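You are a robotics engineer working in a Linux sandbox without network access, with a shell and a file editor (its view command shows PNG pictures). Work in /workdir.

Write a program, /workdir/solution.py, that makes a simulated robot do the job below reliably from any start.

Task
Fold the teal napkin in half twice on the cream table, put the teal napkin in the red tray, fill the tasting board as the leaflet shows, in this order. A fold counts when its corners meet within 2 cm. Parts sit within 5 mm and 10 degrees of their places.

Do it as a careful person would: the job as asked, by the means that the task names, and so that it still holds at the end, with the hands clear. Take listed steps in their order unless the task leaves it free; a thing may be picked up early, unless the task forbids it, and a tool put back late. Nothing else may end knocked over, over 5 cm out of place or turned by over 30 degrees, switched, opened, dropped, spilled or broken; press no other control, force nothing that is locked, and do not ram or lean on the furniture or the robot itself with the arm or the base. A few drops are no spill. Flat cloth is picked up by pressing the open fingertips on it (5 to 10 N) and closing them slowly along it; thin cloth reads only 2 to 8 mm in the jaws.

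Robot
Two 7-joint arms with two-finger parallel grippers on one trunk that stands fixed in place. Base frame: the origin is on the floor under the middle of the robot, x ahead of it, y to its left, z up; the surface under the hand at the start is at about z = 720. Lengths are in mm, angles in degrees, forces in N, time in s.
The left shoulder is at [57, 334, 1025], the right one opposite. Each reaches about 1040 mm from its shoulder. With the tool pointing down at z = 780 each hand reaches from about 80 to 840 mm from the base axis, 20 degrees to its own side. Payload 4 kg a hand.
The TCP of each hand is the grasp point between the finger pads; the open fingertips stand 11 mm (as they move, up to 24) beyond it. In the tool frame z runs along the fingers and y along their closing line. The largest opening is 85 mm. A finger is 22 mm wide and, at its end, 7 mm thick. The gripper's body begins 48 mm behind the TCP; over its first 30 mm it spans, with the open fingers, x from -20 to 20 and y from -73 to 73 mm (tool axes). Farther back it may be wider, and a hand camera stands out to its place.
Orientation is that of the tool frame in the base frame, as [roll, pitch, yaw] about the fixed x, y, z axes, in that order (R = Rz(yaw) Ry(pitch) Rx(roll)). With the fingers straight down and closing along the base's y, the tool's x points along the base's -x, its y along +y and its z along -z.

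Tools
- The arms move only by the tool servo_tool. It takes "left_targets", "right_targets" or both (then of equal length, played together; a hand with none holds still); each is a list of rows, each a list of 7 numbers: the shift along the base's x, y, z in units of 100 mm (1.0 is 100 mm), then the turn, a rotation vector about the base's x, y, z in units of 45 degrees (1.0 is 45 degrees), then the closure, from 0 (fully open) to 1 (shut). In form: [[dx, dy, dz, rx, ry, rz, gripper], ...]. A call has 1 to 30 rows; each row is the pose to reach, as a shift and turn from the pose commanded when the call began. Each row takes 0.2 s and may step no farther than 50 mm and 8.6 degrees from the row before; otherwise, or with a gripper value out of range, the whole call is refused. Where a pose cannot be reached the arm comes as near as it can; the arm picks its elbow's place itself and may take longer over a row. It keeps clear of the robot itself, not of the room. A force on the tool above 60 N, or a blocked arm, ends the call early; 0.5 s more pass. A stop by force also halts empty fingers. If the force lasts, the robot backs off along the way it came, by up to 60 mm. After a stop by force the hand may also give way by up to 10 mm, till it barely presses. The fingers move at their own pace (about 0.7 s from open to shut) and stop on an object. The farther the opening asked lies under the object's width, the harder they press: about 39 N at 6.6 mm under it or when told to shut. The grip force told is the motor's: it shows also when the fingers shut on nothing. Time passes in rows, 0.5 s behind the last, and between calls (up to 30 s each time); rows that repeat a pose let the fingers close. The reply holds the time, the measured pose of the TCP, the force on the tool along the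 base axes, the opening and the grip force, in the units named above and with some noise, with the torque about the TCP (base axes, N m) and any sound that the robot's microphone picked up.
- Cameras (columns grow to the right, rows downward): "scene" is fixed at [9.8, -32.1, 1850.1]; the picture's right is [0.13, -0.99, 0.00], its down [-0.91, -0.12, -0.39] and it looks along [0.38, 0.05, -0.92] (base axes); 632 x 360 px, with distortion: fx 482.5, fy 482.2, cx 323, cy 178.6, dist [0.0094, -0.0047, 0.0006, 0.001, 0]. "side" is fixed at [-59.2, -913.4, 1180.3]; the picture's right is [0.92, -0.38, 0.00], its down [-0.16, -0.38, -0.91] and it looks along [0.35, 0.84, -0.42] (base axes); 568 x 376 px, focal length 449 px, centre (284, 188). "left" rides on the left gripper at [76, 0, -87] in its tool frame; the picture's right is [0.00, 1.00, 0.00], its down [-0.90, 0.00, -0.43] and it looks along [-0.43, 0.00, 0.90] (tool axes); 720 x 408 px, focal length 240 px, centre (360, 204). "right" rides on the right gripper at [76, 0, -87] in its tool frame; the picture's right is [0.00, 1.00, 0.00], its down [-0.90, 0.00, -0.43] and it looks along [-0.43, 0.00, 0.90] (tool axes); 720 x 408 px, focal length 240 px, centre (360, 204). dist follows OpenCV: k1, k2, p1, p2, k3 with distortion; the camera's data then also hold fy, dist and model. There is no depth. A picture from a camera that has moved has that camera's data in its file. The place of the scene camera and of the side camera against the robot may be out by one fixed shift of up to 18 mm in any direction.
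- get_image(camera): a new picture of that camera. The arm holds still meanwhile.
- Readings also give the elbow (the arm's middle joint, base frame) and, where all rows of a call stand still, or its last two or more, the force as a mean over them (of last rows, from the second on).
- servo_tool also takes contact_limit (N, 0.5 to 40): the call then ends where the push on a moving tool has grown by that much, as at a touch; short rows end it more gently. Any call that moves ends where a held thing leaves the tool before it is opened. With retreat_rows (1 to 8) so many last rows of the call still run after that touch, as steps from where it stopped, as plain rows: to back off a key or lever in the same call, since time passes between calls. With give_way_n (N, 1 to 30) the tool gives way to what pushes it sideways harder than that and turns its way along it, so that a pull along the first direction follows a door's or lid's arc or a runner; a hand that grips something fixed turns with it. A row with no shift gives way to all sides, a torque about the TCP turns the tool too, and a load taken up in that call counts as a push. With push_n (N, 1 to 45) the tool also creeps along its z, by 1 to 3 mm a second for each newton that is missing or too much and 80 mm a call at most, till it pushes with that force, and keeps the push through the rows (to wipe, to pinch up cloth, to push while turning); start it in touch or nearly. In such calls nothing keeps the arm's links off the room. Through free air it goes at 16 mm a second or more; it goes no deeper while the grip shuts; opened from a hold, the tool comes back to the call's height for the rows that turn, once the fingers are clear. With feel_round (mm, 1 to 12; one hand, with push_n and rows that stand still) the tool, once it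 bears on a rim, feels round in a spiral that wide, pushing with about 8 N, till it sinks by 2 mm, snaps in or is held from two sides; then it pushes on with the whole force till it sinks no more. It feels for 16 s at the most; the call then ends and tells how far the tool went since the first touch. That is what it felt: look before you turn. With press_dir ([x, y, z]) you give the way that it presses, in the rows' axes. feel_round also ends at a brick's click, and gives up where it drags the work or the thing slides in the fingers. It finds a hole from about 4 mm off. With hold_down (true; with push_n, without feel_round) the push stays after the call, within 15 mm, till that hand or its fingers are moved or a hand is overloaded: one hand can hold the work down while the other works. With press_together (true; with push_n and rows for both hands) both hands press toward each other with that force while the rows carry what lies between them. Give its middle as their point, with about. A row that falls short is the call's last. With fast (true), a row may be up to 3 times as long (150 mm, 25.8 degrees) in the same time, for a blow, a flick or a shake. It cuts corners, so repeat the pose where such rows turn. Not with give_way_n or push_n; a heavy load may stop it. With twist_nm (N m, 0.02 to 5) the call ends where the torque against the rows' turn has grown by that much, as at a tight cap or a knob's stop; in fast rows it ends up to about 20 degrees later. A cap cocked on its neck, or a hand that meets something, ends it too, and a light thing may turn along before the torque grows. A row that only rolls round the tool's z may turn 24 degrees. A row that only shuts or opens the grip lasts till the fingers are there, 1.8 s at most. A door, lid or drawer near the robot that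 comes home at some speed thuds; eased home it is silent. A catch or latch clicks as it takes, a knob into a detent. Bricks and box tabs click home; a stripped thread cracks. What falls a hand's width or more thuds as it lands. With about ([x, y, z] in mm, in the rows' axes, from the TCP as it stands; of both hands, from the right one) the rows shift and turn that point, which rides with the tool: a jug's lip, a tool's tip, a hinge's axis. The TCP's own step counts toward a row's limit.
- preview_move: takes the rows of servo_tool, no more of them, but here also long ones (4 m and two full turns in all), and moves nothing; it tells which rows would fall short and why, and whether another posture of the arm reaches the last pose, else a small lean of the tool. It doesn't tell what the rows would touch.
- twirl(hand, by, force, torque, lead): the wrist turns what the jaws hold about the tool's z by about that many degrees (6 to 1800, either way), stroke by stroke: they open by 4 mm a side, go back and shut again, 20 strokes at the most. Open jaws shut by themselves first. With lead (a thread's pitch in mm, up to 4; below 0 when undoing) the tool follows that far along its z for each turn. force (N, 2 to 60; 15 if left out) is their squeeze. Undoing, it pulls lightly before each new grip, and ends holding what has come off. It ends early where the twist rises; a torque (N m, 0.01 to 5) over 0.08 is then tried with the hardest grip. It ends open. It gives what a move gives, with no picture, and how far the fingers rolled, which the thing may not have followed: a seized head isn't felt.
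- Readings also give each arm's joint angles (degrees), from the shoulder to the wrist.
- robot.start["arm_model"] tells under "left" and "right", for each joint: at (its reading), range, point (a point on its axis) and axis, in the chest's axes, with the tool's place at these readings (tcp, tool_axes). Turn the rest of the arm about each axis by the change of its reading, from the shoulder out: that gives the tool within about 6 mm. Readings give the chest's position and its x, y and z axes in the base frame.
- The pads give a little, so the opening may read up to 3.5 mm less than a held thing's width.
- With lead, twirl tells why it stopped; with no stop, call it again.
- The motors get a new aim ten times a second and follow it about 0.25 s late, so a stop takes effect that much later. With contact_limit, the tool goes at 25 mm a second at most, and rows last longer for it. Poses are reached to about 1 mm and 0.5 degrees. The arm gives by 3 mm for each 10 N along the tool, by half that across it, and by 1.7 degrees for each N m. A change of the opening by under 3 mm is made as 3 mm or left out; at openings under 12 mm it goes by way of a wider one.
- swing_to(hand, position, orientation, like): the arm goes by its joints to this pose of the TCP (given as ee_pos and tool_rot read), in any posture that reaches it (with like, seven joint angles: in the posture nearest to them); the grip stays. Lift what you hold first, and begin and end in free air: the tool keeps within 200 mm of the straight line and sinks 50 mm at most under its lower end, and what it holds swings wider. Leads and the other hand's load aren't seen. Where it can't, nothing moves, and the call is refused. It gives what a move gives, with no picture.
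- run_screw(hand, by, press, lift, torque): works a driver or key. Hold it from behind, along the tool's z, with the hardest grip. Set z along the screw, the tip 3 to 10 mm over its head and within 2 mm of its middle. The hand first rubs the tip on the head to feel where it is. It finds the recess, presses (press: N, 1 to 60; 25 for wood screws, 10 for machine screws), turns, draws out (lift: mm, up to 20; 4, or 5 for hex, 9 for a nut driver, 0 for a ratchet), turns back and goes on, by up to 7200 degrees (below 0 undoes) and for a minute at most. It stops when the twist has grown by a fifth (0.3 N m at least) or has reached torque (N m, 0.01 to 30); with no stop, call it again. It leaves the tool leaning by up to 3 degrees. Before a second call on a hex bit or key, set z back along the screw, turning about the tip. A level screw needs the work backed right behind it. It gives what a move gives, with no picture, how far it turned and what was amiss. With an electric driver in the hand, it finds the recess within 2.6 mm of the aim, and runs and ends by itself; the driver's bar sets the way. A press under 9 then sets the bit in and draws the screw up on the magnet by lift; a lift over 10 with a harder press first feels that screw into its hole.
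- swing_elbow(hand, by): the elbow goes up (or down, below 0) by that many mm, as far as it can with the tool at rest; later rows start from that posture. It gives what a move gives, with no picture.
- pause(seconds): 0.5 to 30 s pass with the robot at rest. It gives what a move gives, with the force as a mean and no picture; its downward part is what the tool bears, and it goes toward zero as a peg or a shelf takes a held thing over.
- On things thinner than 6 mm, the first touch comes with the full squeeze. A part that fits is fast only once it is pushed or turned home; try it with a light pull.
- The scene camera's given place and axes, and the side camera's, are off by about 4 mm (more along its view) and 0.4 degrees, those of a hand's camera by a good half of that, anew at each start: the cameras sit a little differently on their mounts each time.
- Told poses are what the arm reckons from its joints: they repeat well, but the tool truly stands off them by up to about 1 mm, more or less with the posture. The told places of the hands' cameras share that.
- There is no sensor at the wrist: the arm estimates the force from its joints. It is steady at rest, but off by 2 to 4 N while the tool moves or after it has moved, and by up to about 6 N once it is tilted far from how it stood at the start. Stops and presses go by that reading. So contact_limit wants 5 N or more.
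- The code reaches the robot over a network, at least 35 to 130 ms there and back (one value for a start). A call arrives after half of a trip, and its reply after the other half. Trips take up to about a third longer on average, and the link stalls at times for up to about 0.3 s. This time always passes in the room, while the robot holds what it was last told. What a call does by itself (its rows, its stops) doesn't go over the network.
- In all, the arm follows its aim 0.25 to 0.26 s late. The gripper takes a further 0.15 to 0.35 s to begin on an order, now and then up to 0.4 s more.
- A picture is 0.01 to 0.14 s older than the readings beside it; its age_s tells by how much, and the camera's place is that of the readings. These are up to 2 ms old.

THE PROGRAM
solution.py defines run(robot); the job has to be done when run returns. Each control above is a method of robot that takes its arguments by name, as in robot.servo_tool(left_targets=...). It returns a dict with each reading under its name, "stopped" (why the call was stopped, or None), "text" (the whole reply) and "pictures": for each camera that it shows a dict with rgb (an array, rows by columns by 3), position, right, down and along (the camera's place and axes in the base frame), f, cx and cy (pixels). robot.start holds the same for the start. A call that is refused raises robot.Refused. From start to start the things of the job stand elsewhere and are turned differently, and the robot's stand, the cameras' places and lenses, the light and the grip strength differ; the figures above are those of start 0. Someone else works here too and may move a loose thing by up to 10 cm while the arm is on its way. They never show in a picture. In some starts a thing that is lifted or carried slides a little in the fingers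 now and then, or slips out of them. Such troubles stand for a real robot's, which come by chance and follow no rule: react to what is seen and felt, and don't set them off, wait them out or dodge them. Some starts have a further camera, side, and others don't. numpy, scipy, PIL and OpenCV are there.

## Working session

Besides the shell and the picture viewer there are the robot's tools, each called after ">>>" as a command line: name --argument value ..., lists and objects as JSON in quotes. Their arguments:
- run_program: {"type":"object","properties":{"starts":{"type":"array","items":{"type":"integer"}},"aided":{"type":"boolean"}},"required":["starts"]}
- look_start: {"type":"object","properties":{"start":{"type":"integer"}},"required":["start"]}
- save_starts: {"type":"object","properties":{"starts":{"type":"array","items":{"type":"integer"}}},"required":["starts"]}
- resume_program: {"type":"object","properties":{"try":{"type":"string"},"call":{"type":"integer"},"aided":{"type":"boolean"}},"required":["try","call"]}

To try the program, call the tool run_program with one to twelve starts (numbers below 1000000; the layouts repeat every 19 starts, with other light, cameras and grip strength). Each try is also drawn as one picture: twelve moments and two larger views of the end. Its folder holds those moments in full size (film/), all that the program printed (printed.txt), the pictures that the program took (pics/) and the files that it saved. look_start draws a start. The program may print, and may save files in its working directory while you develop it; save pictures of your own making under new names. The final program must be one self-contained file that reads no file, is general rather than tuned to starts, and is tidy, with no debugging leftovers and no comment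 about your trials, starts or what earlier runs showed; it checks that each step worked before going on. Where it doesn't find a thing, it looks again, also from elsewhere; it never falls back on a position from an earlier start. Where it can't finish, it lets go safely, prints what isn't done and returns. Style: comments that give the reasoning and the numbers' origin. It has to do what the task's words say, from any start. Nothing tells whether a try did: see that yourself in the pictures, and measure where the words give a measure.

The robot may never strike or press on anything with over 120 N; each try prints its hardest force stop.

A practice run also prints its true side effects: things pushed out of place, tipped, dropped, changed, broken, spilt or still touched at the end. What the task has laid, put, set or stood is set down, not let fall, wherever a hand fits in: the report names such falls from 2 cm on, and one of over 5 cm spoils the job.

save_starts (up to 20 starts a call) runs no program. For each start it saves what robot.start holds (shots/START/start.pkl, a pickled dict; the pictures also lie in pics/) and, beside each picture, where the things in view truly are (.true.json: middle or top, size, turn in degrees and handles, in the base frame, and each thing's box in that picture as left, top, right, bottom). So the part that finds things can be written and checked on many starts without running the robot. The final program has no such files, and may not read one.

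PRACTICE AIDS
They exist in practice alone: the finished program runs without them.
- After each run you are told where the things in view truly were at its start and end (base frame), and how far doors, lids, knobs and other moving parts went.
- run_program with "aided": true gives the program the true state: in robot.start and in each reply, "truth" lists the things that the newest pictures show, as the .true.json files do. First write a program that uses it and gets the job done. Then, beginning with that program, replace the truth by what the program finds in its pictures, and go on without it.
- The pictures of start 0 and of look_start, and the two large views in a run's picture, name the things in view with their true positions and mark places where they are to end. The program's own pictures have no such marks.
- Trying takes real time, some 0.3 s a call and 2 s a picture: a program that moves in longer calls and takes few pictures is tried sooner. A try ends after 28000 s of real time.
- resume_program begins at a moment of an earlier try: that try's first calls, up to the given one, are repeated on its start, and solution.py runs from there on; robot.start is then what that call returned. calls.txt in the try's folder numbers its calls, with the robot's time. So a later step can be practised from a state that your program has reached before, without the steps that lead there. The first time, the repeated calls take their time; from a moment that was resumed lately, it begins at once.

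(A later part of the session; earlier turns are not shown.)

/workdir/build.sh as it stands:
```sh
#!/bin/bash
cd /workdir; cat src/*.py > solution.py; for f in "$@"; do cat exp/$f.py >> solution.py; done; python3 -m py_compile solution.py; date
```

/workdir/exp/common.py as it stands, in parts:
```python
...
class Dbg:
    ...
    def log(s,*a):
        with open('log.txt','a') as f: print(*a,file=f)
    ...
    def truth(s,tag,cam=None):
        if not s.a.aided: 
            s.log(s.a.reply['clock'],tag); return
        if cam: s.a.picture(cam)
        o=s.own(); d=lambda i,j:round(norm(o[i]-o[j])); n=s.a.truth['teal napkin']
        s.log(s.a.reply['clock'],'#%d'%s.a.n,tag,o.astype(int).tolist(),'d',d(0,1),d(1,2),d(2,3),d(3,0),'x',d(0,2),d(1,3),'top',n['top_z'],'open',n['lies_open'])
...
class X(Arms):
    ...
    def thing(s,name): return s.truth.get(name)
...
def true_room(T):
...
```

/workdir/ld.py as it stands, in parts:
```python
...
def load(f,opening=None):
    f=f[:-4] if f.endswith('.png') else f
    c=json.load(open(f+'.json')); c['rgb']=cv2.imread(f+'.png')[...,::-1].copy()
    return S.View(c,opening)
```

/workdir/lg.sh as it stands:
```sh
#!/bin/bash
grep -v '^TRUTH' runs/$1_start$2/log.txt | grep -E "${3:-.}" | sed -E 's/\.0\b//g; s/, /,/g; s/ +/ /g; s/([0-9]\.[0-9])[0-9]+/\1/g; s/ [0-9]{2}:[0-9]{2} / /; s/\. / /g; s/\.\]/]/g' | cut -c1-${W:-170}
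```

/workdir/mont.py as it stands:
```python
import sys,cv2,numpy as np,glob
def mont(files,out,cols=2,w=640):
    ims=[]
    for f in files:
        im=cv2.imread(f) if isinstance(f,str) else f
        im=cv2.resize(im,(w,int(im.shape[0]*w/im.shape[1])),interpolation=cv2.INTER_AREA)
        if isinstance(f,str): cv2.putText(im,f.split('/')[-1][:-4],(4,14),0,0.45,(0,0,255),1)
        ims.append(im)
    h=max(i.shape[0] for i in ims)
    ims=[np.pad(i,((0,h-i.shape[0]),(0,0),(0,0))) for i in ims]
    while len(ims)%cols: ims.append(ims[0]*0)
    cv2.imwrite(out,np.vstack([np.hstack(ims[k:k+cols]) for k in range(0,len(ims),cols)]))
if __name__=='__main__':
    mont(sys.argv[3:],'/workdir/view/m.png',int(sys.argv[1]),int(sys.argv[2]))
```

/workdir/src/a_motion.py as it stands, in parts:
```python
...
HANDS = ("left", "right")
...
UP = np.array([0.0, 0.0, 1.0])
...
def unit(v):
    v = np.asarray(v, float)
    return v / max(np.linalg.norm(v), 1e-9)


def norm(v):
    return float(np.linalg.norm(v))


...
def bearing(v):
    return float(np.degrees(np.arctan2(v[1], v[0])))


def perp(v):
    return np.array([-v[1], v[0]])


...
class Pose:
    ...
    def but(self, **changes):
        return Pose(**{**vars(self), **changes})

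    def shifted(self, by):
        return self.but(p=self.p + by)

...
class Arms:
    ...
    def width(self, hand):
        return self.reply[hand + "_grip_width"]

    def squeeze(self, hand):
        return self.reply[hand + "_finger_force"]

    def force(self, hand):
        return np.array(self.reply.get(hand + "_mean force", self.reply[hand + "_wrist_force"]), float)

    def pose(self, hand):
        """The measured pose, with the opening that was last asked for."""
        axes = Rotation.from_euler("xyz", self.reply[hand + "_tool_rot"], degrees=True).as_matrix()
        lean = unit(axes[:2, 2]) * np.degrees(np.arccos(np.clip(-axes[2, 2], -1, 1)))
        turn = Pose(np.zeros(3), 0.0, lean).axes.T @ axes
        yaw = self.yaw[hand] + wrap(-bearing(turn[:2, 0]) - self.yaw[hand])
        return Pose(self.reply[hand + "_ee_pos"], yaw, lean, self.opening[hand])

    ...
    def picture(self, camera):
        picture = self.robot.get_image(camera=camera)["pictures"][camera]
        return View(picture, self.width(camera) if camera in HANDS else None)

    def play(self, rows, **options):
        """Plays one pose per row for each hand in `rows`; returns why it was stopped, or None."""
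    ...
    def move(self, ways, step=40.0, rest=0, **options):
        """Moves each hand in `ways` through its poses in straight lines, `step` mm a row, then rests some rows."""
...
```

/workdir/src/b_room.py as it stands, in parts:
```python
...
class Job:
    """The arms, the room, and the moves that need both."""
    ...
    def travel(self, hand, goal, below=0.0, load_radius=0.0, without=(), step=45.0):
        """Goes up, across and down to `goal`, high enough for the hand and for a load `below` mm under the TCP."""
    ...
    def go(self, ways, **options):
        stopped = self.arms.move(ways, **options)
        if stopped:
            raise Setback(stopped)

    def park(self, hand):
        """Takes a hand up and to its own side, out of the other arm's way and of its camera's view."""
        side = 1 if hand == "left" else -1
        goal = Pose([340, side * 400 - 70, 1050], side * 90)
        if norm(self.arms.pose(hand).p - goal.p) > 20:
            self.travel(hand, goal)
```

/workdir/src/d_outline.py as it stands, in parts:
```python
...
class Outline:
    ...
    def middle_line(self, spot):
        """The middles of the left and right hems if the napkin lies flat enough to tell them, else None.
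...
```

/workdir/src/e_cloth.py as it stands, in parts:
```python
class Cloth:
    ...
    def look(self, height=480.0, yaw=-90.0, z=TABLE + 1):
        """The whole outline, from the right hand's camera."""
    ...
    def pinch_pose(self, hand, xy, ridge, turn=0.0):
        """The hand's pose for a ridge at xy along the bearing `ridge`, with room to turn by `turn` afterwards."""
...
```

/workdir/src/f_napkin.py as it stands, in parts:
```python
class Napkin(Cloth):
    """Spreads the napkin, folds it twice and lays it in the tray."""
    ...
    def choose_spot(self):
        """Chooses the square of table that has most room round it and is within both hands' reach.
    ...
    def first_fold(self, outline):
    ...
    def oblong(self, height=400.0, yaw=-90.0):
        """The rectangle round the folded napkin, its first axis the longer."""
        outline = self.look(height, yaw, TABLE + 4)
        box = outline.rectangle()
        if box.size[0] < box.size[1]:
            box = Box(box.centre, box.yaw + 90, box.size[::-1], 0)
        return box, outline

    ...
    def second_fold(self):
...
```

View /workdir/view/m.png

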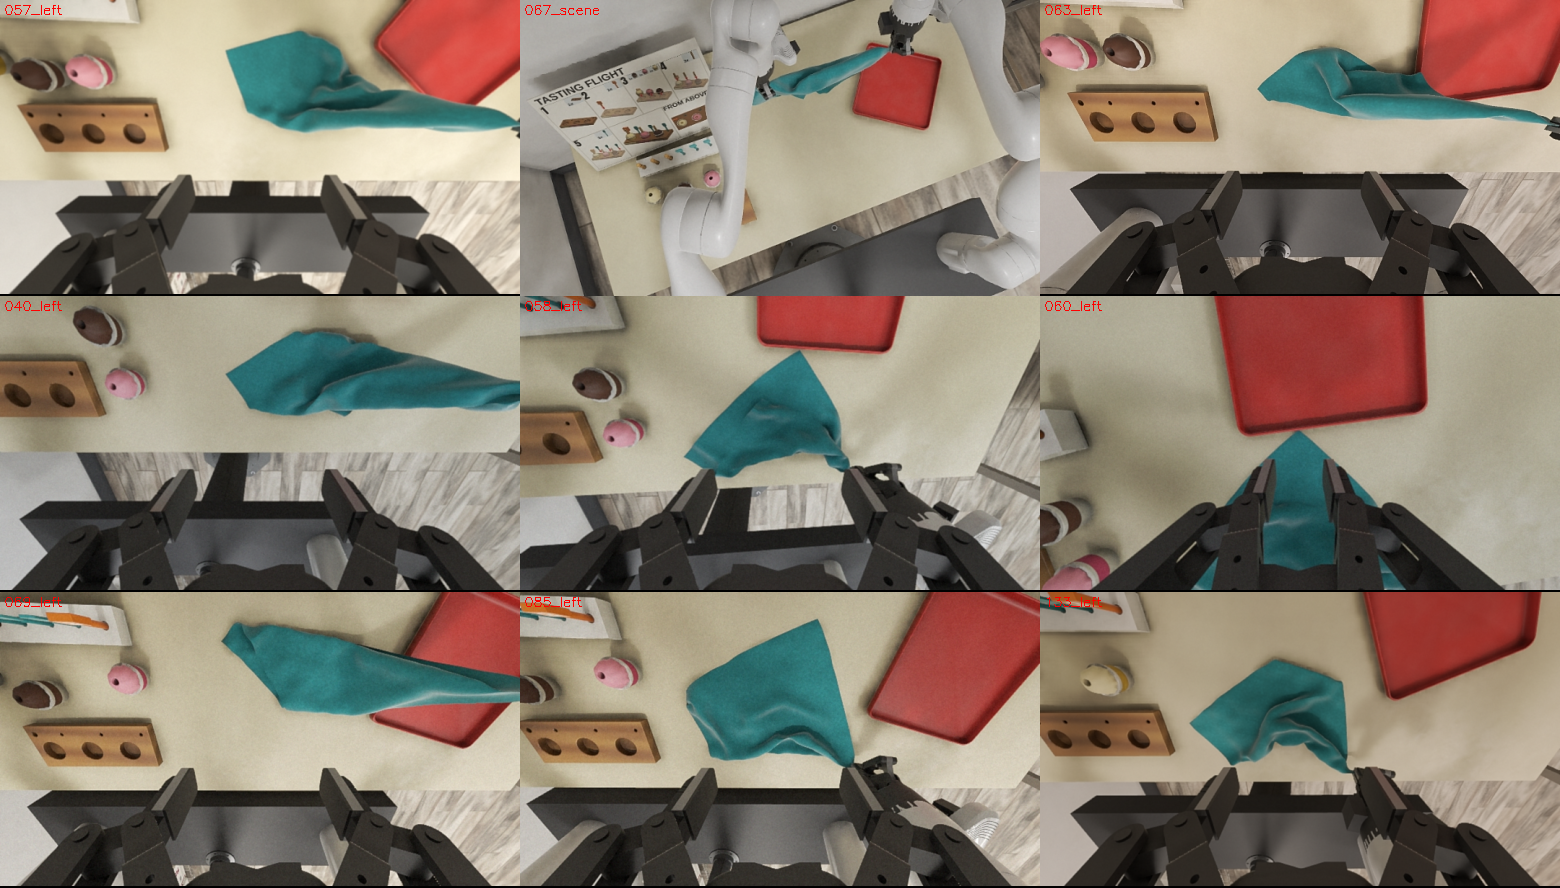

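```bash
cd /workdir && cat exp/q.py; ls q; cat /tmp/m1.py | head -30; grep -h " pinch" runs/024_start*/log.txt | awk '{print $(NF-1)}' | sort -n | tr '\n' ' '; python3 - <<'E'
import json,glob
f=sorted(glob.glob('/workdir/shots/5/pics/*scene.true.json'))[0]
for t in json.load(open(f))['things']:
    if 'napkin' in t['name']: print(t)
E
which gcc g++ cc clang; nproc; python3 -c "import numba" ; python3 -c "import mujoco"; sed -n '70,76p' runs/024_start5/calls.txt
```

```text
import os,glob,pickle
def resume(robot,layout):
    a=X(robot)
    for h in HANDS:
        if a.width(h)<12: a.opening[h]=0.0
    import sys; sys.path.insert(0,'/workdir'); import tr
    T={t['name']:t for t in tr.truth(layout)}; T.update(a.truth)
    room=true_room(T); job=Job(a,room); n=Napkin(job)
    n.centre=np.array(T['teal napkin']['centre'][:2]); n.choose_spot()
    return a,job,n
def own(a): return np.array(a.thing('teal napkin')['own_corners'])
def gaps(a,tag=''):
    o=own(a); d=lambda i,j:round(norm(o[i]-o[j]))
    log(a.reply['clock'],time.strftime('%M:%S'),tag,o.astype(int).tolist(),'01 12 23 30 02 13:',d(0,1),d(1,2),d(2,3),d(3,0),d(0,2),d(1,3),'top',a.thing('teal napkin')['top_z'])
def pinch1(n,hand,pose):
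    a=n.arms; t0=a.reply['clock']
    n.job.go({hand: pose.shifted(6 * UP)}, step=30)
    a.move({hand: pose.shifted(-8 * UP)}, step=4, contact_limit=5)
    now=a.pose(hand); t1=a.reply['clock']
    a.play({hand: [now.but(opening=pose.opening*o) for o in (1,.75,.5,.25,0,0)]}, push_n=7, press_dir=[0,0,-1])
    t2=a.reply['clock']; ws=[(a.width(hand),a.squeeze(hand))]
    for i in range(3):
        if a.squeeze(hand)>15: break
        a.move({hand:a.pose(hand).shifted(0.6*UP)},rest=1); ws.append((a.width(hand),a.squeeze(hand)))
    log('  pinch',hand,now.p,a.pose(hand).p[2],ws,'dt',np.round([t1-t0,t2-t1,a.reply['clock']-t2],1))
def run(robot):
    f=sorted(glob.glob('/workdir/q/*.py'))[0]; src=open(f).read(); os.rename(f,'variant.txt'); log('VARIANT',f)
    g=globals(); g['robot']=robot; exec(src,g)
import sys,os; sys.path.insert(0,'/workdir'); os.makedirs('/tmp/mk_start0',exist_ok=True); os.chdir('/tmp/mk_start0')
import numpy as np, solution as S, mock
for k in map(int,sys.argv[1:]):
    print('start',k); open('log.txt','w'); S.dbg.a=None; m=mock.Mock(k); st={}
    init=S.Napkin.__init__
    def ini(s,job,init=init): init(s,job); st['n']=s; m.room=job.room
    S.Napkin.__init__=ini
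    def render(fs):
        n=st.get('n')
        if n is None or n.spot is None: return None
        sp=n.spot
        if 'fan_out' in fs: st['p']=sp.place([[-10,-250],[50,-60],[55,50],[-10,110],[-75,45],[-70,-80]])
        elif 'open_out' in fs and 'look_left' in fs:
            h=n.tips('right')[:2]; st['p']=h+np.array([[0,0],[240,190],[50,430],[0,380]])@sp.axes; st['flat']=1
        elif 'take_corner' in fs: pass
        elif 'spread' in fs:
            c=n.centre
            st['p']=sp.corners() if st.get('flat') else st.get('p',c+np.array([[0,110],[60,20],[50,-70],[-60,-80],[-70,30]]))
        elif 'second_fold' in fs:
            st['k']=st.get('k',0)+1
            st['p']=S.Box(n.centre,sp.yaw,(146,315),0).corners() if not st.get('slid') else S.Box(n.centre,0,(315,146),0).corners()
        else: st['p']=S.Box(n.centre,0,(150,150),0).corners()
        return st['p']
    sl=S.Napkin.slide
    def slide(s,*a,sl=sl): sl(s,*a); st['slid']=1
    S.Napkin.slide=slide
    m.render=render
    S.run(m); S.Napkin.__init__=init; S.Napkin.slide=sl
    print('  ',[l.strip()[:90] for l in open('log.txt') if l.startswith(('spot','SETB','GIVE','END','FLAT'))])
0.0 0.0 0.0 0.0 0.0 0.0 0.0 0.0 0.7 0.8 1.1 1.2 1.3 1.3 1.4 1.4 1.5 1.5 1.5 1.5 1.5 1.5 1.6 1.6 1.6 1.6 1.6 1.7 1.7 1.7 1.9 1.9 1.9 1.9 2.0 2.0 2.0 2.0 2.0 2.0 2.1 2.1 2.1 2.1 2.1 2.2 2.4 2.4 2.9 3.6 {'name': 'teal napkin', 'centre': [542.0, -125.0, 739.0], 'corners': [[519.0, -223.0, 721.0], [606.0, -191.0, 728.0], [556.0, -10.0, 721.0], [432.0, -153.0, 725.0]], 'top_z': 782.0, 'own_corners': [[556.0, -10.0, 721.0], [589.0, -93.0, 721.0], [606.0, -191.0, 728.0], [436.0, -125.0, 723.0]], 'lies_open': 0.23, 'box': [337, 109, 422, 174]}
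2
70 155.2 s servo_tool
71 155.2 s get_image
72 156.7 s servo_tool
73 156.8 s get_image
74 160.8 s servo_tool
75 161.8 s servo_tool
76 163.3 s servo_toolwhich: no gcc in (/usr/local/sbin:/usr/local/bin:/usr/sbin:/usr/bin:/sbin:/bin)
which: no g++ in (/usr/local/sbin:/usr/local/bin:/usr/sbin:/usr/bin:/sbin:/bin)
which: no cc in (/usr/local/sbin:/usr/local/bin:/usr/sbin:/usr/bin:/sbin:/bin)
which: no clang in (/usr/local/sbin:/usr/local/bin:/usr/sbin:/usr/bin:/sbin:/bin)
Traceback (most recent call last):
  File "<string>", line 1, in <module>
    import numba
ModuleNotFoundError: No module named 'numba'
```

```bash
cd /workdir && grep -n "def \|push_n" exp/rel.py | cut -c1-190; for r in 013 014 015 016 017 018 019 020 021 022; do echo "--- $r"; cut -c1-220 runs/${r}_start12/variant.txt 2>/dev/null | head -6; done
```

```text
1:def tipped(tip,yaw,lean,opening):
3:def pics(a,tag): a.picture('left'); a.picture('right'); gaps(a,tag)
4:def release(a,job,hands,out,opening,slide=0,drop=0):
8:def finish_fold(a,job,n,z,d,opening,slide=0):
11:    def P(h,d,z):
17:def look_box(a,job,n):
21:def turn(a,job,n,box,centre,by):
25:    a.move({'right':now.but(p=at(centre,now.p[2]),yaw=now.yaw+by)},step=20,push_n=5,press_dir=[0,0,-1]); a.st('right','turned')
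27:def fold_path(L,d,z):
29:def second(a,job,n,box,out,hands,z,d,opening,lean=28):
32:    def P(h,d,z,op):
43:def pinch2(n,hand,xy,ridge,opening=36,force=7,z=0):
49:    a.play({hand: [now.but(opening=opening*o) for o in (1,.8,.6,.4,.2,0,0)]}, push_n=force, press_dir=[0,0,-1])
55:def drape(n,sides,end,way,length,floor=0,low=22,wipe=45,opening=40,look=None):
58:    def P(h,x,z): return job.fingertips_at(h,at(end+sides[h]*across+x*way,TABLE+floor+z),yaws[h],0.0)
70:def pinch3(n,hand,pose,force=7):
75:    a.play({hand: [now.but(opening=opening*o) for o in (1,.8,.6,.4,.2,0,0)]}, push_n=force, press_dir=[0,0,-1])
81:def drape2(n,hands,shift,way,length,low=22,wipe=45,opening=40,stretch=2):
95:def second2(a,job,n,box,lean=11,inset=15):
104:def drape2(n,hands,shift,way,length,low=22,wipe=45,opening=40,stretch=2,ramp=100,floor=0,turn=0):
117:def let_off(a,hands,way,wipe=45,opening=40):
121:def first2(a,job,n,L,R):
--- 013
--- 014
--- 015
a,job,n=resume(robot,12); finish_fold(a,job,n,6,0,38)
--- 016
a,job,n=resume(robot,12); finish_fold(a,job,n,18,0,50)
--- 017
a,job,n=resume(robot,12); finish_fold(a,job,n,16,30,38)
--- 018
a,job,n=resume(robot,12); finish_fold(a,job,n,28,-38,60)
box,o=look_box(a,job,n); out=heading(box.yaw)*np.sign(heading(box.yaw)[1])
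second(a,job,n,box,out,['right'],28,-40,60); look_box(a,job,n); gaps(a,'end')
--- 019
a,job,n=resume(robot,12); finish_fold(a,job,n,24,-40,50,10)
box,o=look_box(a,job,n); turn(a,job,n,box,np.array([450,-30]),90 if wrap(box.yaw,180)<0 else -90); box,o=look_box(a,job,n); gaps(a,'turned')
out=-heading(box.yaw)*np.sign(heading(box.yaw)[0])
second(a,job,n,box,out,['right','left'],28,-40,50); look_box(a,job,n); gaps(a,'end')
--- 020
a,job,n=resume(robot,12)
box,o=look_box(a,job,n); out=heading(box.yaw)*np.sign(heading(box.yaw)[1])
pinch2(n,'right',box.centre,box.yaw+90)
job.go({'left':Pose([330,260,900],90,(0,-60))})
drape(n,{'right':0},np.array([400,-110]),np.array([0,-1.]),140,look='left')
job.park('left')
--- 021
a,job,n=resume(robot,12)
box,o=look_box(a,job,n); turn(a,job,n,box,np.array([420,-30]),90 if wrap(box.yaw,180)<0 else -90); box,o=look_box(a,job,n); gaps(a,'turned')
second2(a,job,n,box)
box,o=look_box(a,job,n); gaps(a,'end')
--- 022
a,job,n=resume(robot,12); a.picture('scene'); gaps(a,'trailed'); o=own(a); across=unit(o[3,:2]-o[0,:2]); way=-perp(across)
job.go({h:a.pose(h).but(yaw=bearing(across)+(0 if h=='left' else -180)).shifted(at(15*way,-18)) for h in HANDS})
let_off(a,HANDS,way)
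o=n.look(); gaps(a,'flat'); log([(c.p.round().tolist(),round(c.angle),np.round(c.lengths).tolist()) for c in o.corners])
w=own(a); first2(a,job,n,o.corner_near(w[3,:2],30).p,o.corner_near(w[0,:2],30).p)
box,o=look_box(a,job,n); turn(a,job,n,box,np.array([420,-30]),90 if wrap(box.yaw,180)<0 else -90); box,o=look_box(a,job,n); gaps(a,'turned')
```

```bash
cd /workdir && cat > exp/q.py <<'E'
def resume(robot,layout):
    a=X(robot)
    for h in HANDS:
        if a.width(h)<12: a.opening[h]=0.0
    import sys; sys.path.insert(0,'/workdir'); import tr
    T={t['name']:t for t in tr.truth(layout)}; a.picture('scene'); T.update(a.truth)
    room=true_room(T); job=Job(a,room); n=Napkin(job)
    n.centre=np.array(T['teal napkin']['centre'][:2]); n.choose_spot()
    return a,job,n
def own(a): return np.array(a.thing('teal napkin')['own_corners'])
def gaps(a,tag=''):
    o=own(a); d=lambda i,j:round(norm(o[i]-o[j]))
    log(a.reply['clock'],'#%d'%a.n,tag,o.astype(int).tolist(),'01 12 23 30 02 13:',d(0,1),d(1,2),d(2,3),d(3,0),d(0,2),d(1,3),'top',a.thing('teal napkin')['top_z'])
def touch(n,hand,pose):
    n.job.go({hand: pose.shifted(10 * UP)}, step=30)
    n.arms.move({hand: pose.shifted(-8 * UP)}, step=4, contact_limit=5)
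    return n.arms.pose(hand)
def pin(n,hand,pose,force=7,rows=5):
    a=n.arms; now=touch(n,hand,pose)
    a.play({hand: [now.but(opening=pose.opening*o) for o in list(np.linspace(1,0,rows+1))+[0]]}, push_n=force, press_dir=[0,0,-1])
    z=a.pose(hand).p[2]; F=a.force(hand)
    n.job.go({hand: a.pose(hand).shifted(8*UP)},step=3)
    log('  pin',hand,now.p.round(),round(now.yaw),'op',pose.opening,'F',force,'z',z,F,'w',a.width(hand),a.squeeze(hand))
def unpin(n,hand,pose,to,force=7):
    a=n.arms; now=touch(n,hand,pose.but(opening=0))
    a.play({hand: [now.but(opening=to*o) for o in (0,0,.2,.4,.6,.8,1,1,1)]}, push_n=force, press_dir=[0,0,-1])
    z=a.pose(hand).p[2]
    n.job.go({hand: [a.pose(hand).shifted(8*UP),a.pose(hand).shifted(45*UP)]},step=12)
    log('  unpin',hand,now.p.round(),'z',z)
def run(robot):
    f=sorted(glob.glob('/workdir/q/*.py'))[0]; src=open(f).read(); os.rename(f,'variant.txt'); log('VARIANT',f)
    g=globals(); g['robot']=robot; exec(src,g)
E
cat > q/01.py <<'E'
a,job,n=resume(robot,5); o=own(a)[:,:2]; c=o.mean(0)
def cp(h,i,depth,op):
    w=unit(c-o[i]); xy=o[i]+depth*w; p=n.pinch_pose(h,xy,bearing(w)); return p.but(opening=op)
def peek(h,p,tag):
    job.travel(h,p.but(opening=60).shifted(45*UP)); a.picture(h); gaps(a,tag)
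for h,i,d in (('left',3,27),('right',0,18)):
    p=cp(h,i,d,0); peek(h,p,'before'); unpin(n,h,p,50); peek(h,p,'ironed')
job.park('left')
for d,op in ((27,34),(34,48)):
    p=cp('right',1,d,op); peek('right',p,'c1'); pin(n,'right',p); job.go({'right':a.pose('right').shifted(40*UP)}); a.picture('right'); gaps(a,'up w=%.1f'%a.width('right'))
    unpin(n,'right',p,op+14); peek('right',p,'c1 after')
job.park('right')
p=cp('left',2,27,34); peek('left',p,'c2'); pin(n,'left',p); unpin(n,'left',p,48); peek('left',p,'c2 after')
o=own(a)[:,:2]; u=unit(o[3]-o[2]); v=-perp(u)
for s,op in ((100,34),(128,34),(156,50),(200,34),(230,50)):
    p=n.pinch_pose('left',o[2]+s*u+15*v,bearing(v)).but(opening=op); job.travel('left',p.shifted(30*UP)); pin(n,'left',p); unpin(n,'left',p,op+14)
peek('left',p,'hem'); n.look(330)
E
./build.sh common q
```

```text
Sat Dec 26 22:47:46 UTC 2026
```

>>> resume_program --try "024_start5" --call 73 --aided true

```text
start 5: the program ran to its end; ended at 359 s after 115 calls; force stops 0; side effects: none; picture: runs/025_start5/film.png
truly, at the start (base frame, mm): teal napkin middle [542.0, -125.0, 739.0], its own corners [[556.0, -10.0, 721.0], [589.0, -93.0, 721.0], [606.0, -191.0, 728.0], [436.0, -125.0, 723.0]], 23% lying open; cream table top [555.0, -50.0, 720.0], turned -90.0 degrees; red tray top [421.0, -356.0, 724.0], turned -77.0 degrees; vanilla taster middle [495.0, 397.0, 750.0], turned 45.0 degrees; wafer roll middle [604.0, 402.0, 762.0], turned -94.0 degrees; gelato spoon middle [595.0, 282.0, 771.0], turned -94.0 degrees; strawberry taster middle [423.0, 85.0, 750.0], turned -46.0 degrees; wafer roll middle [601.0, 362.0, 762.0], turned -94.0 degrees; gelato spoon middle [593.0, 242.0, 771.0], turned -94.0 degrees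; chocolate taster middle [507.0, 251.0, 750.0], turned -51.0 degrees; wafer roll middle [598.0, 322.0, 762.0], turned -94.0 degrees; gelato spoon middle [590.0, 202.0, 771.0], turned -94.0 degrees; table number middle [587.0, 162.0, 771.0], turned -94.0 degrees; garnish rack middle [595.0, 282.0, 734.0], turned -94.0 degrees; tasting leaflet middle [749.0, 360.0, 853.0], turned -90.0 degrees; tasting board middle [380.0, 275.0, 730.0], turned -90.0 degrees
truly, at the end (base frame, mm): teal napkin middle [434.0, -35.0, 722.0], its own corners [[570.0, -207.0, 726.0], [264.0, -166.0, 721.0], [313.0, 142.0, 721.0], [600.0, 96.0, 723.0]], 95% lying open; cream table top [555.0, -50.0, 720.0], turned -90.0 degrees; red tray top [421.0, -356.0, 724.0], turned -77.0 degrees; vanilla taster middle [495.0, 397.0, 750.0], turned 45.0 degrees; wafer roll middle [604.0, 402.0, 762.0], turned -94.0 degrees; gelato spoon middle [595.0, 282.0, 771.0], turned -94.0 degrees; strawberry taster middle [420.0, 460.0, 750.0], turned -13.0 degrees; wafer roll middle [601.0, 362.0, 762.0], turned -94.0 degrees; gelato spoon middle [593.0, 242.0, 771.0], turned -94.0 degrees; chocolate taster middle [507.0, 251.0, 750.0], turned -51.0 degrees; wafer roll middle [598.0, 322.0, 762.0], turned -94.0 degrees; gelato spoon middle [590.0, 202.0, 771.0], turned -94.0 degrees; table number middle [587.0, 162.0, 771.0], turned -94.0 degrees; tasting board middle [380.0, 275.0, 730.0], turned -90.0 degrees; garnish rack middle [595.0, 282.0, 734.0], turned -94.0 degrees
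```

```bash
cd /workdir; W=200 ./lg.sh 025 5; cat > crop.py <<'E'
import sys,cv2,mont
cols,w,x0,y0,x1,y1=map(int,sys.argv[1:7]); ims=[]
for f in sys.argv[7:]:
    im=cv2.imread(f)[y0:y1,x0:x1]; im=cv2.resize(im,(w,int(w*(y1-y0)/(x1-x0))),interpolation=cv2.INTER_CUBIC)
    cv2.putText(im,f.split('/')[-3].split('start')[-1]+':'+f.split('/')[-1][:-4],(4,14),0,0.45,(0,0,255),1); ims.append(im)
mont.mont(ims,'/workdir/view/m.png',cols,w)
E
python3 crop.py 5 300 240 60 480 280 $(ls runs/025_start5/pics/*.png | grep -v '000_' | grep -v scene | tail -14)
```

```text
VARIANT /workdir/q/01.py
spot [442 -52] -10 20
162.1 #3 before [[571,-228,739],[280,-173,721],[322,134,721],[619,74,721]] 01 12 23 30 02 13: 297 310 303 306 440 419 top 739
 unpin left [597 58 745] z 741.9
171.1 #9 ironed [[571,-227,738],[280,-173,721],[320,134,721],[621,73,723]] 01 12 23 30 02 13: 296 310 307 305 440 420 top 739
175.3 #11 before [[571,-227,738],[280,-173,721],[320,134,721],[621,73,723]] 01 12 23 30 02 13: 296 310 307 305 440 420 top 739
 unpin right [ 562 -213 746] z 742.4
184.7 #17 ironed [[567,-231,727],[280,-172,721],[320,134,721],[624,70,723]] 01 12 23 30 02 13: 293 309 311 306 441 421 top 729
192 #20 c1 [[567,-231,727],[280,-172,721],[320,134,721],[624,70,723]] 01 12 23 30 02 13: 293 309 311 306 441 421 top 729
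 pin right [ 302 -156 745] -144 op 34 F 7 z 745.4 [-0.9 0.9 7.0] w 0 24.9
200.4 #26 up w=0 [[567,-233,727],[275,-180,721],[310,125,721],[618,71,724]] 01 12 23 30 02 13: 297 307 313 308 441 425 top 730
 unpin right [ 302 -157 746] z 742.5
209.2 #32 c1 after [[567,-233,727],[278,-182,721],[310,125,721],[618,71,724]] 01 12 23 30 02 13: 294 309 313 308 441 424 top 730
210.5 #34 c1 [[567,-233,727],[278,-182,721],[310,125,721],[618,71,724]] 01 12 23 30 02 13: 294 309 313 308 441 424 top 730
 pin right [ 307 -153 743] -144 op 48 F 7 z 745.4 [-2.1 1.0 7.4] w 2.1 12.3
223.4 #40 up w=2.1 [[554,-236,725],[282,-186,771],[287,100,721],[599,72,723]] 01 12 23 30 02 13: 280 290 313 311 429 412 top 778
 unpin right [ 307 -152 746] z 739.6
232.4 #46 c1 after [[560,-236,724],[269,-180,721],[288,103,721],[599,72,724]] 01 12 23 30 02 13: 296 284 313 310 435 415 top 737
240.1 #49 c2 [[560,-236,724],[269,-180,721],[288,103,721],[599,72,724]] 01 12 23 30 02 13: 296 284 313 310 435 415 top 737
 pin left [338 111 744] 124 op 34 F 7 z 745 [-2.1 -0.6 6.3] w 0 34.1
 unpin left [337 112 746] z 742.1
256.2 #59 c2 after [[566,-229,725],[266,-184,721],[280,104,721],[587,82,723]] 01 12 23 30 02 13: 303 288 308 312 439 417 top 735
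 pin left [380 82 744] 86 op 34 F 7 z 745.4 [-2.0 -0.1 6.9] w 1.5 41.8
 unpin left [379 81 748] z 742.6
 pin left [406 80 744] 86 op 34 F 7 z 745.6 [-1.5 -0.7 7.1 ] w 2.1 33.7
 unpin left [407 80 746] z 742.6
 pin left [434 77 743] 85 op 50 F 7 z 745.3 [-0.6 -0.4 7.2] w 2.1 13.9
 unpin left [435 78 746] z 739
 pin left [478 75 744] 86 op 34 F 7 z 745.2 [-1.9 -0.3 6.6] w 1.5 41.5
 unpin left [478 75 746] z 742.4
 pin left [509 73 742] 86 op 50 F 7 z 745.3 [-1.7 -0.6 7.7] w 2.1 24.4
 unpin left [509 73 745] z 738.9
347.8 #106 hem [[570,-207,726],[264,-166,721],[313,142,721],[600,96,723]] 01 12 23 30 02 13: 309 312 291 304 433 426 top 733
358.9 #115 look [[570,-207,726],[264,-166,721],[313,142,721],[600,96,723]] d 309 312 291 304 x 433 426 top 733 open 0.9
 area 0.9 False [312 309] [([267,-165],93,[304,296]),([569,-205],92,[302,303]),([599,95],97,[288,301])]
```

View /workdir/view/m.png

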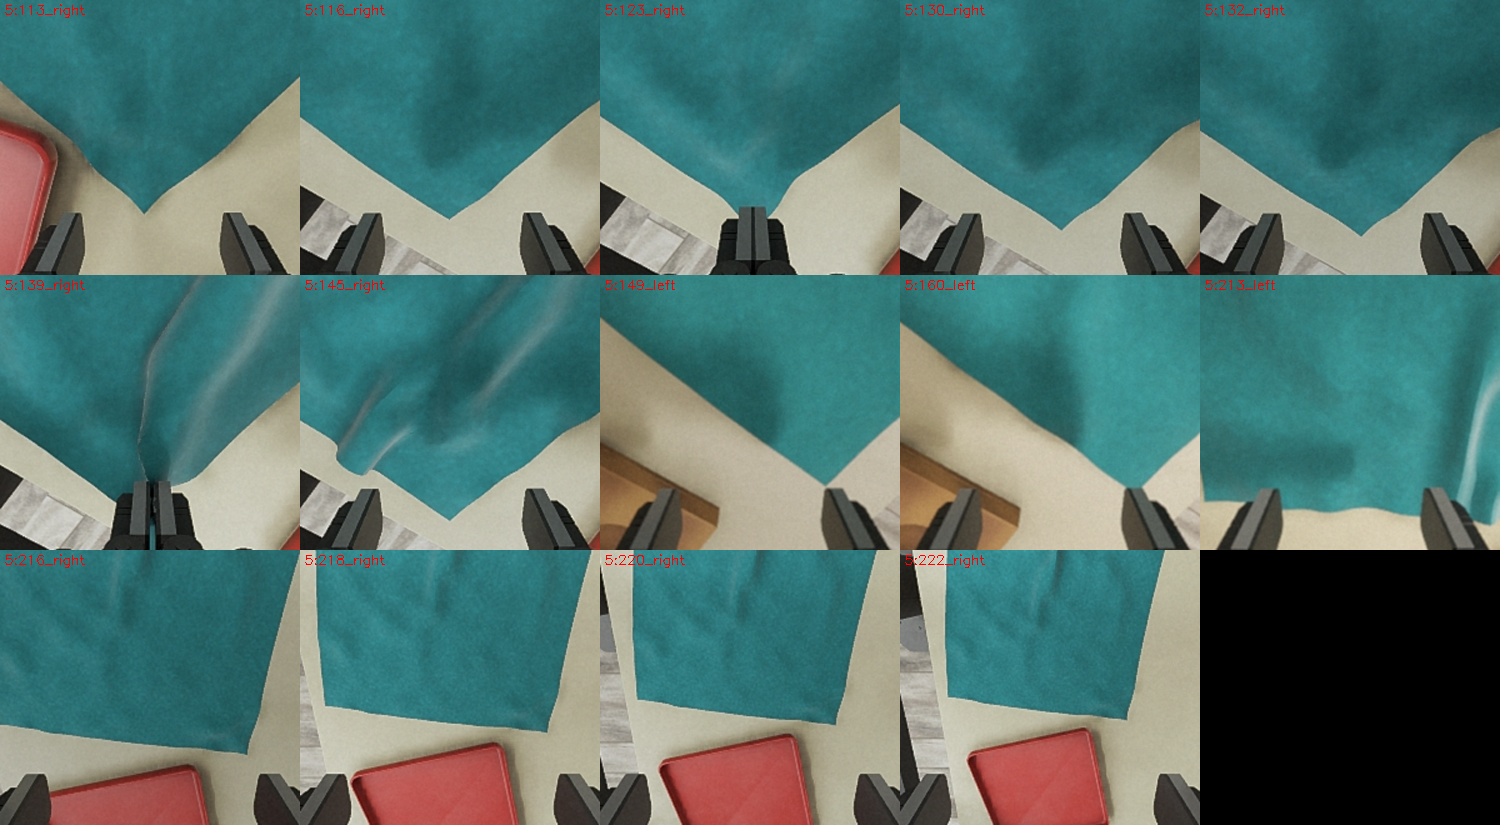

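```bash
cd /workdir && cat spots.py | head -30; python3 spots.py 2>&1 | tail -22
```

```text
import sys,os; sys.path.insert(0,'/workdir'); os.chdir('/tmp')
import numpy as np, cv2, solution as S, tr, mock
ims=[]
for k in range(19):
    m=mock.Mock(k); a=S.X(m); T={t['name']:t for t in tr.truth(k)}; room=S.true_room(T); n=S.Napkin(S.Job(a,room))
    im=np.full((330,440,3),255,np.uint8); px=lambda p:np.int32(np.stack([(600-np.asarray(p)[...,1])/3,(1000-np.asarray(p)[...,0])/3],-1))
    cv2.rectangle(im,px([room.near_edge,T['cream table']['top'][1]+645]),px([room.near_edge+610,T['cream table']['top'][1]-645]),(200,220,230),-1)
    for nme,b in room.things.items():
        if b.size[0]==0: cv2.circle(im,px(b.centre),8,(0,0,0),-1)
        else: cv2.polylines(im,[px(S.Box(b.centre,b.yaw,b.size+2*b.radius,0).corners())],True,(0,0,200) if nme=='tray' else (60,60,60),1)
    g=0
    g2=n.choose_spot(); cv2.polylines(im,[px(n.spot.corners())],True,(0,160,0),2)
    for y in(334,-334): cv2.circle(im,px([57,y]),4,(255,0,0),-1); cv2.circle(im,px([57,y]),int(714/3),(255,180,180),1)
    cv2.putText(im,f'{k}: {g:.0f} / {g2:.0f} {n.spot.centre} {n.spot.yaw}',(4,14),0,0.45,(0,0,0),1); ims.append(im)
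ims.append(ims[0]*0)
cv2.imwrite('/workdir/view/m.png',np.vstack([np.hstack(ims[i:i+4]) for i in range(0,20,4)]))
```

View /workdir/view/m.png

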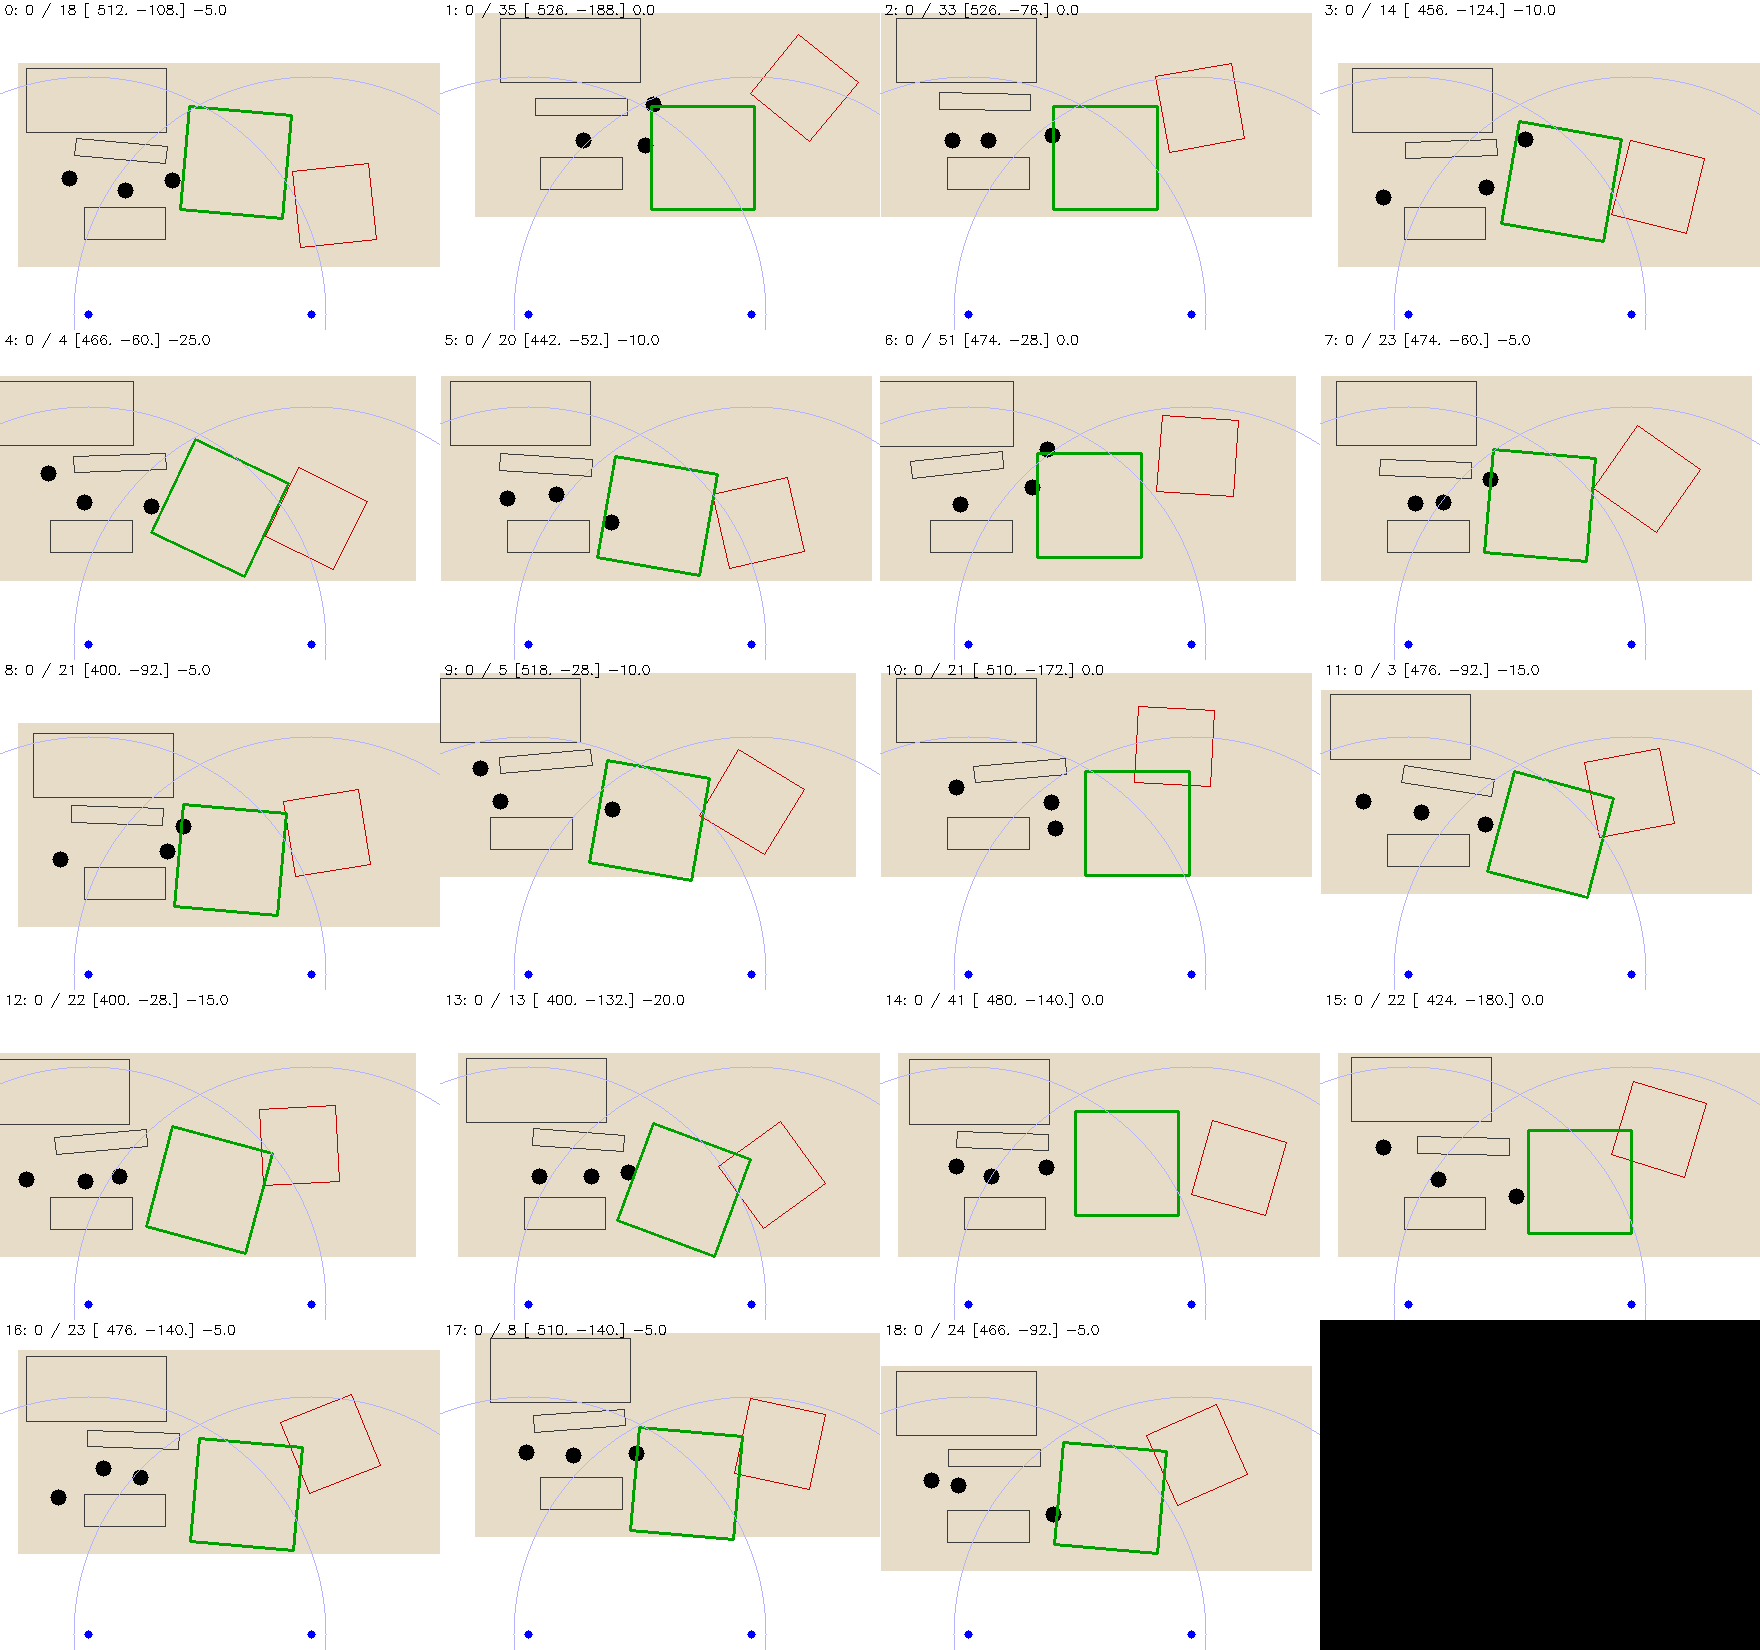

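```bash
cd /workdir && cat > q/02.py <<'E'
a,job,n=resume(robot,5); o=own(a)[:,:2]; c=o.mean(0)
def cp(h,i,depth,op):
    w=unit(c-o[i]); xy=o[i]+depth*w; p=n.pinch_pose(h,xy,bearing(w)); return p.but(opening=op)
for h,i,d in (('left',3,27),('right',0,20)):
    p=cp(h,i,d,0); job.travel(h,p.shifted(30*UP)); unpin(n,h,p,54)
ol=n.look(); log('IRONED',a.n,ol.middle_line(n.spot))
PINCH_OPENING=46.0
n.first_fold(ol); a.picture('left'); a.picture('right')
n.second_fold(); n.oblong(300)
E
./build.sh common q
```

```text
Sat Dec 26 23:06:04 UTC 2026
```

>>> resume_program --try "024_start5" --call 73 --aided true

```text
start 5: the program ran to its end; ended at 313 s after 71 calls; force stops 0; side effects: none; picture: runs/026_start5/film.png
truly, at the start (base frame, mm): teal napkin middle [542.0, -125.0, 739.0], its own corners [[556.0, -10.0, 721.0], [589.0, -93.0, 721.0], [606.0, -191.0, 728.0], [436.0, -125.0, 723.0]], 23% lying open; cream table top [555.0, -50.0, 720.0], turned -90.0 degrees; red tray top [421.0, -356.0, 724.0], turned -77.0 degrees; vanilla taster middle [495.0, 397.0, 750.0], turned 45.0 degrees; wafer roll middle [604.0, 402.0, 762.0], turned -94.0 degrees; gelato spoon middle [595.0, 282.0, 771.0], turned -94.0 degrees; strawberry taster middle [423.0, 85.0, 750.0], turned -46.0 degrees; wafer roll middle [601.0, 362.0, 762.0], turned -94.0 degrees; gelato spoon middle [593.0, 242.0, 771.0], turned -94.0 degrees; chocolate taster middle [507.0, 251.0, 750.0], turned -51.0 degrees; wafer roll middle [598.0, 322.0, 762.0], turned -94.0 degrees; gelato spoon middle [590.0, 202.0, 771.0], turned -94.0 degrees; table number middle [587.0, 162.0, 771.0], turned -94.0 degrees; garnish rack middle [595.0, 282.0, 734.0], turned -94.0 degrees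; tasting leaflet middle [749.0, 360.0, 853.0], turned -90.0 degrees; tasting board middle [380.0, 275.0, 730.0], turned -90.0 degrees
truly, at the end (base frame, mm): teal napkin middle [461.0, -49.0, 725.0], its own corners [[382.0, -97.0, 721.0], [412.0, -128.0, 721.0], [370.0, -125.0, 721.0], [369.0, -101.0, 721.0]], 28% lying open; cream table top [555.0, -50.0, 720.0], turned -90.0 degrees; red tray top [421.0, -356.0, 724.0], turned -77.0 degrees; vanilla taster middle [495.0, 397.0, 750.0], turned 45.0 degrees; wafer roll middle [604.0, 402.0, 762.0], turned -94.0 degrees; gelato spoon middle [595.0, 282.0, 771.0], turned -94.0 degrees; strawberry taster middle [420.0, 460.0, 750.0], turned -13.0 degrees; wafer roll middle [601.0, 362.0, 762.0], turned -94.0 degrees; gelato spoon middle [593.0, 242.0, 771.0], turned -94.0 degrees; chocolate taster middle [507.0, 251.0, 750.0], turned -51.0 degrees; wafer roll middle [598.0, 322.0, 762.0], turned -94.0 degrees; gelato spoon middle [590.0, 202.0, 771.0], turned -94.0 degrees; table number middle [587.0, 162.0, 771.0], turned -94.0 degrees; tasting board middle [380.0, 275.0, 730.0], turned -90.0 degrees; red tray middle [421.0, -356.0, 730.0], turned -77.0 degrees; garnish rack middle [595.0, 282.0, 734.0], turned -94.0 degrees
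```

```bash
cd /workdir; W=200 ./lg.sh 026 5; python3 mont.py 3 520 $(ls runs/026_start5/pics/*.png | grep -v '000_' | tail -12)
```

```text
VARIANT /workdir/q/02.py
spot [442 -52] -10 20
 unpin left [598 58 745] z 741.5
 unpin right [ 560 -212 746] z 741.1
191.4 #16 look [[579,-224,724],[280,-173,721],[320,133,721],[623,71,723]] d 303 309 309 298 x 441 421 top 729 open 0.9
 area 0.9 True [309 316] [([322,132],92,[293,304]),([284,-172],101,[299,253]),([580,-220],93,[294,300]),([622,69],103,[304,294])]
IRONED 16 (array([475.2,105.9]),array([ 436.7,-197.7]))
 pinch right [ 438.5 -182.2 743.1] -97 [ 0 -0] w 2.1 24.5
 pinch left [474 90.6 743.1] 83 [-0 0] w 2.4 8.7
221.8 #29 hang [[274,-197,765],[273,-179,751],[336,124,747],[332,112,748]] d 23 310 13 315 x 327 297 top 901 open 0.1
225.1 #31 down [[348,-208,721],[332,-187,721],[386,118,721],[390,103,721]] d 26 310 16 314 x 328 296 top 756 open 0.4
237.4 #38 look [[348,-208,721],[332,-187,721],[386,118,721],[390,103,721]] d 26 310 16 314 x 328 296 top 743 open 0.5
 area 0.5 True [323 159] [([539,86],85,[153,311]),([387,115],94,[298,153]),([334,-184],112,[19,298]),([351,-206],106,[124,19]),([476,-221],95,[311,127])]
248.5 #44 look [[600,-118,721],[580,-136,721],[274,-119,721],[288,-113,721]] d 27 306 15 312 x 326 293 top 742 open 0.5
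 area 0.5 True [158 320] [([288,37],84,[152,311]),([279,-118],93,[298,152]),([577,-133],114,[19,296]),([598,-115],104,[124,19]),([600,11],97,[311,126])]
 pinch right [ 437.8 -119 744.8] -274 [ 1 13] w 2.7 16.4
 pinch left [446.1 3 744.7] 266 [ -1 -13] w 2.7 11.1
289.6 #61 hang [[331,-94,744],[330,-117,772],[315,-112,748],[309,-91,744]] d 36 29 22 22 x 24 44 top 909 open 0.0
293.1 #63 down [[382,-96,721],[411,-127,721],[370,-124,721],[369,-99,721]] d 42 41 25 13 x 30 50 top 763 open 0.2
312.9 #71 look [[382,-97,721],[412,-128,721],[370,-125,721],[369,-101,721]] d 43 42 24 14 x 30 51 top 747 open 0.2
 area 0.2 True [163 173] [([378,36],85,[158,161]),([374,-123],95,[152,158]),([526,-139],105,[17,151]),([540,21],111,[158,29])]
```

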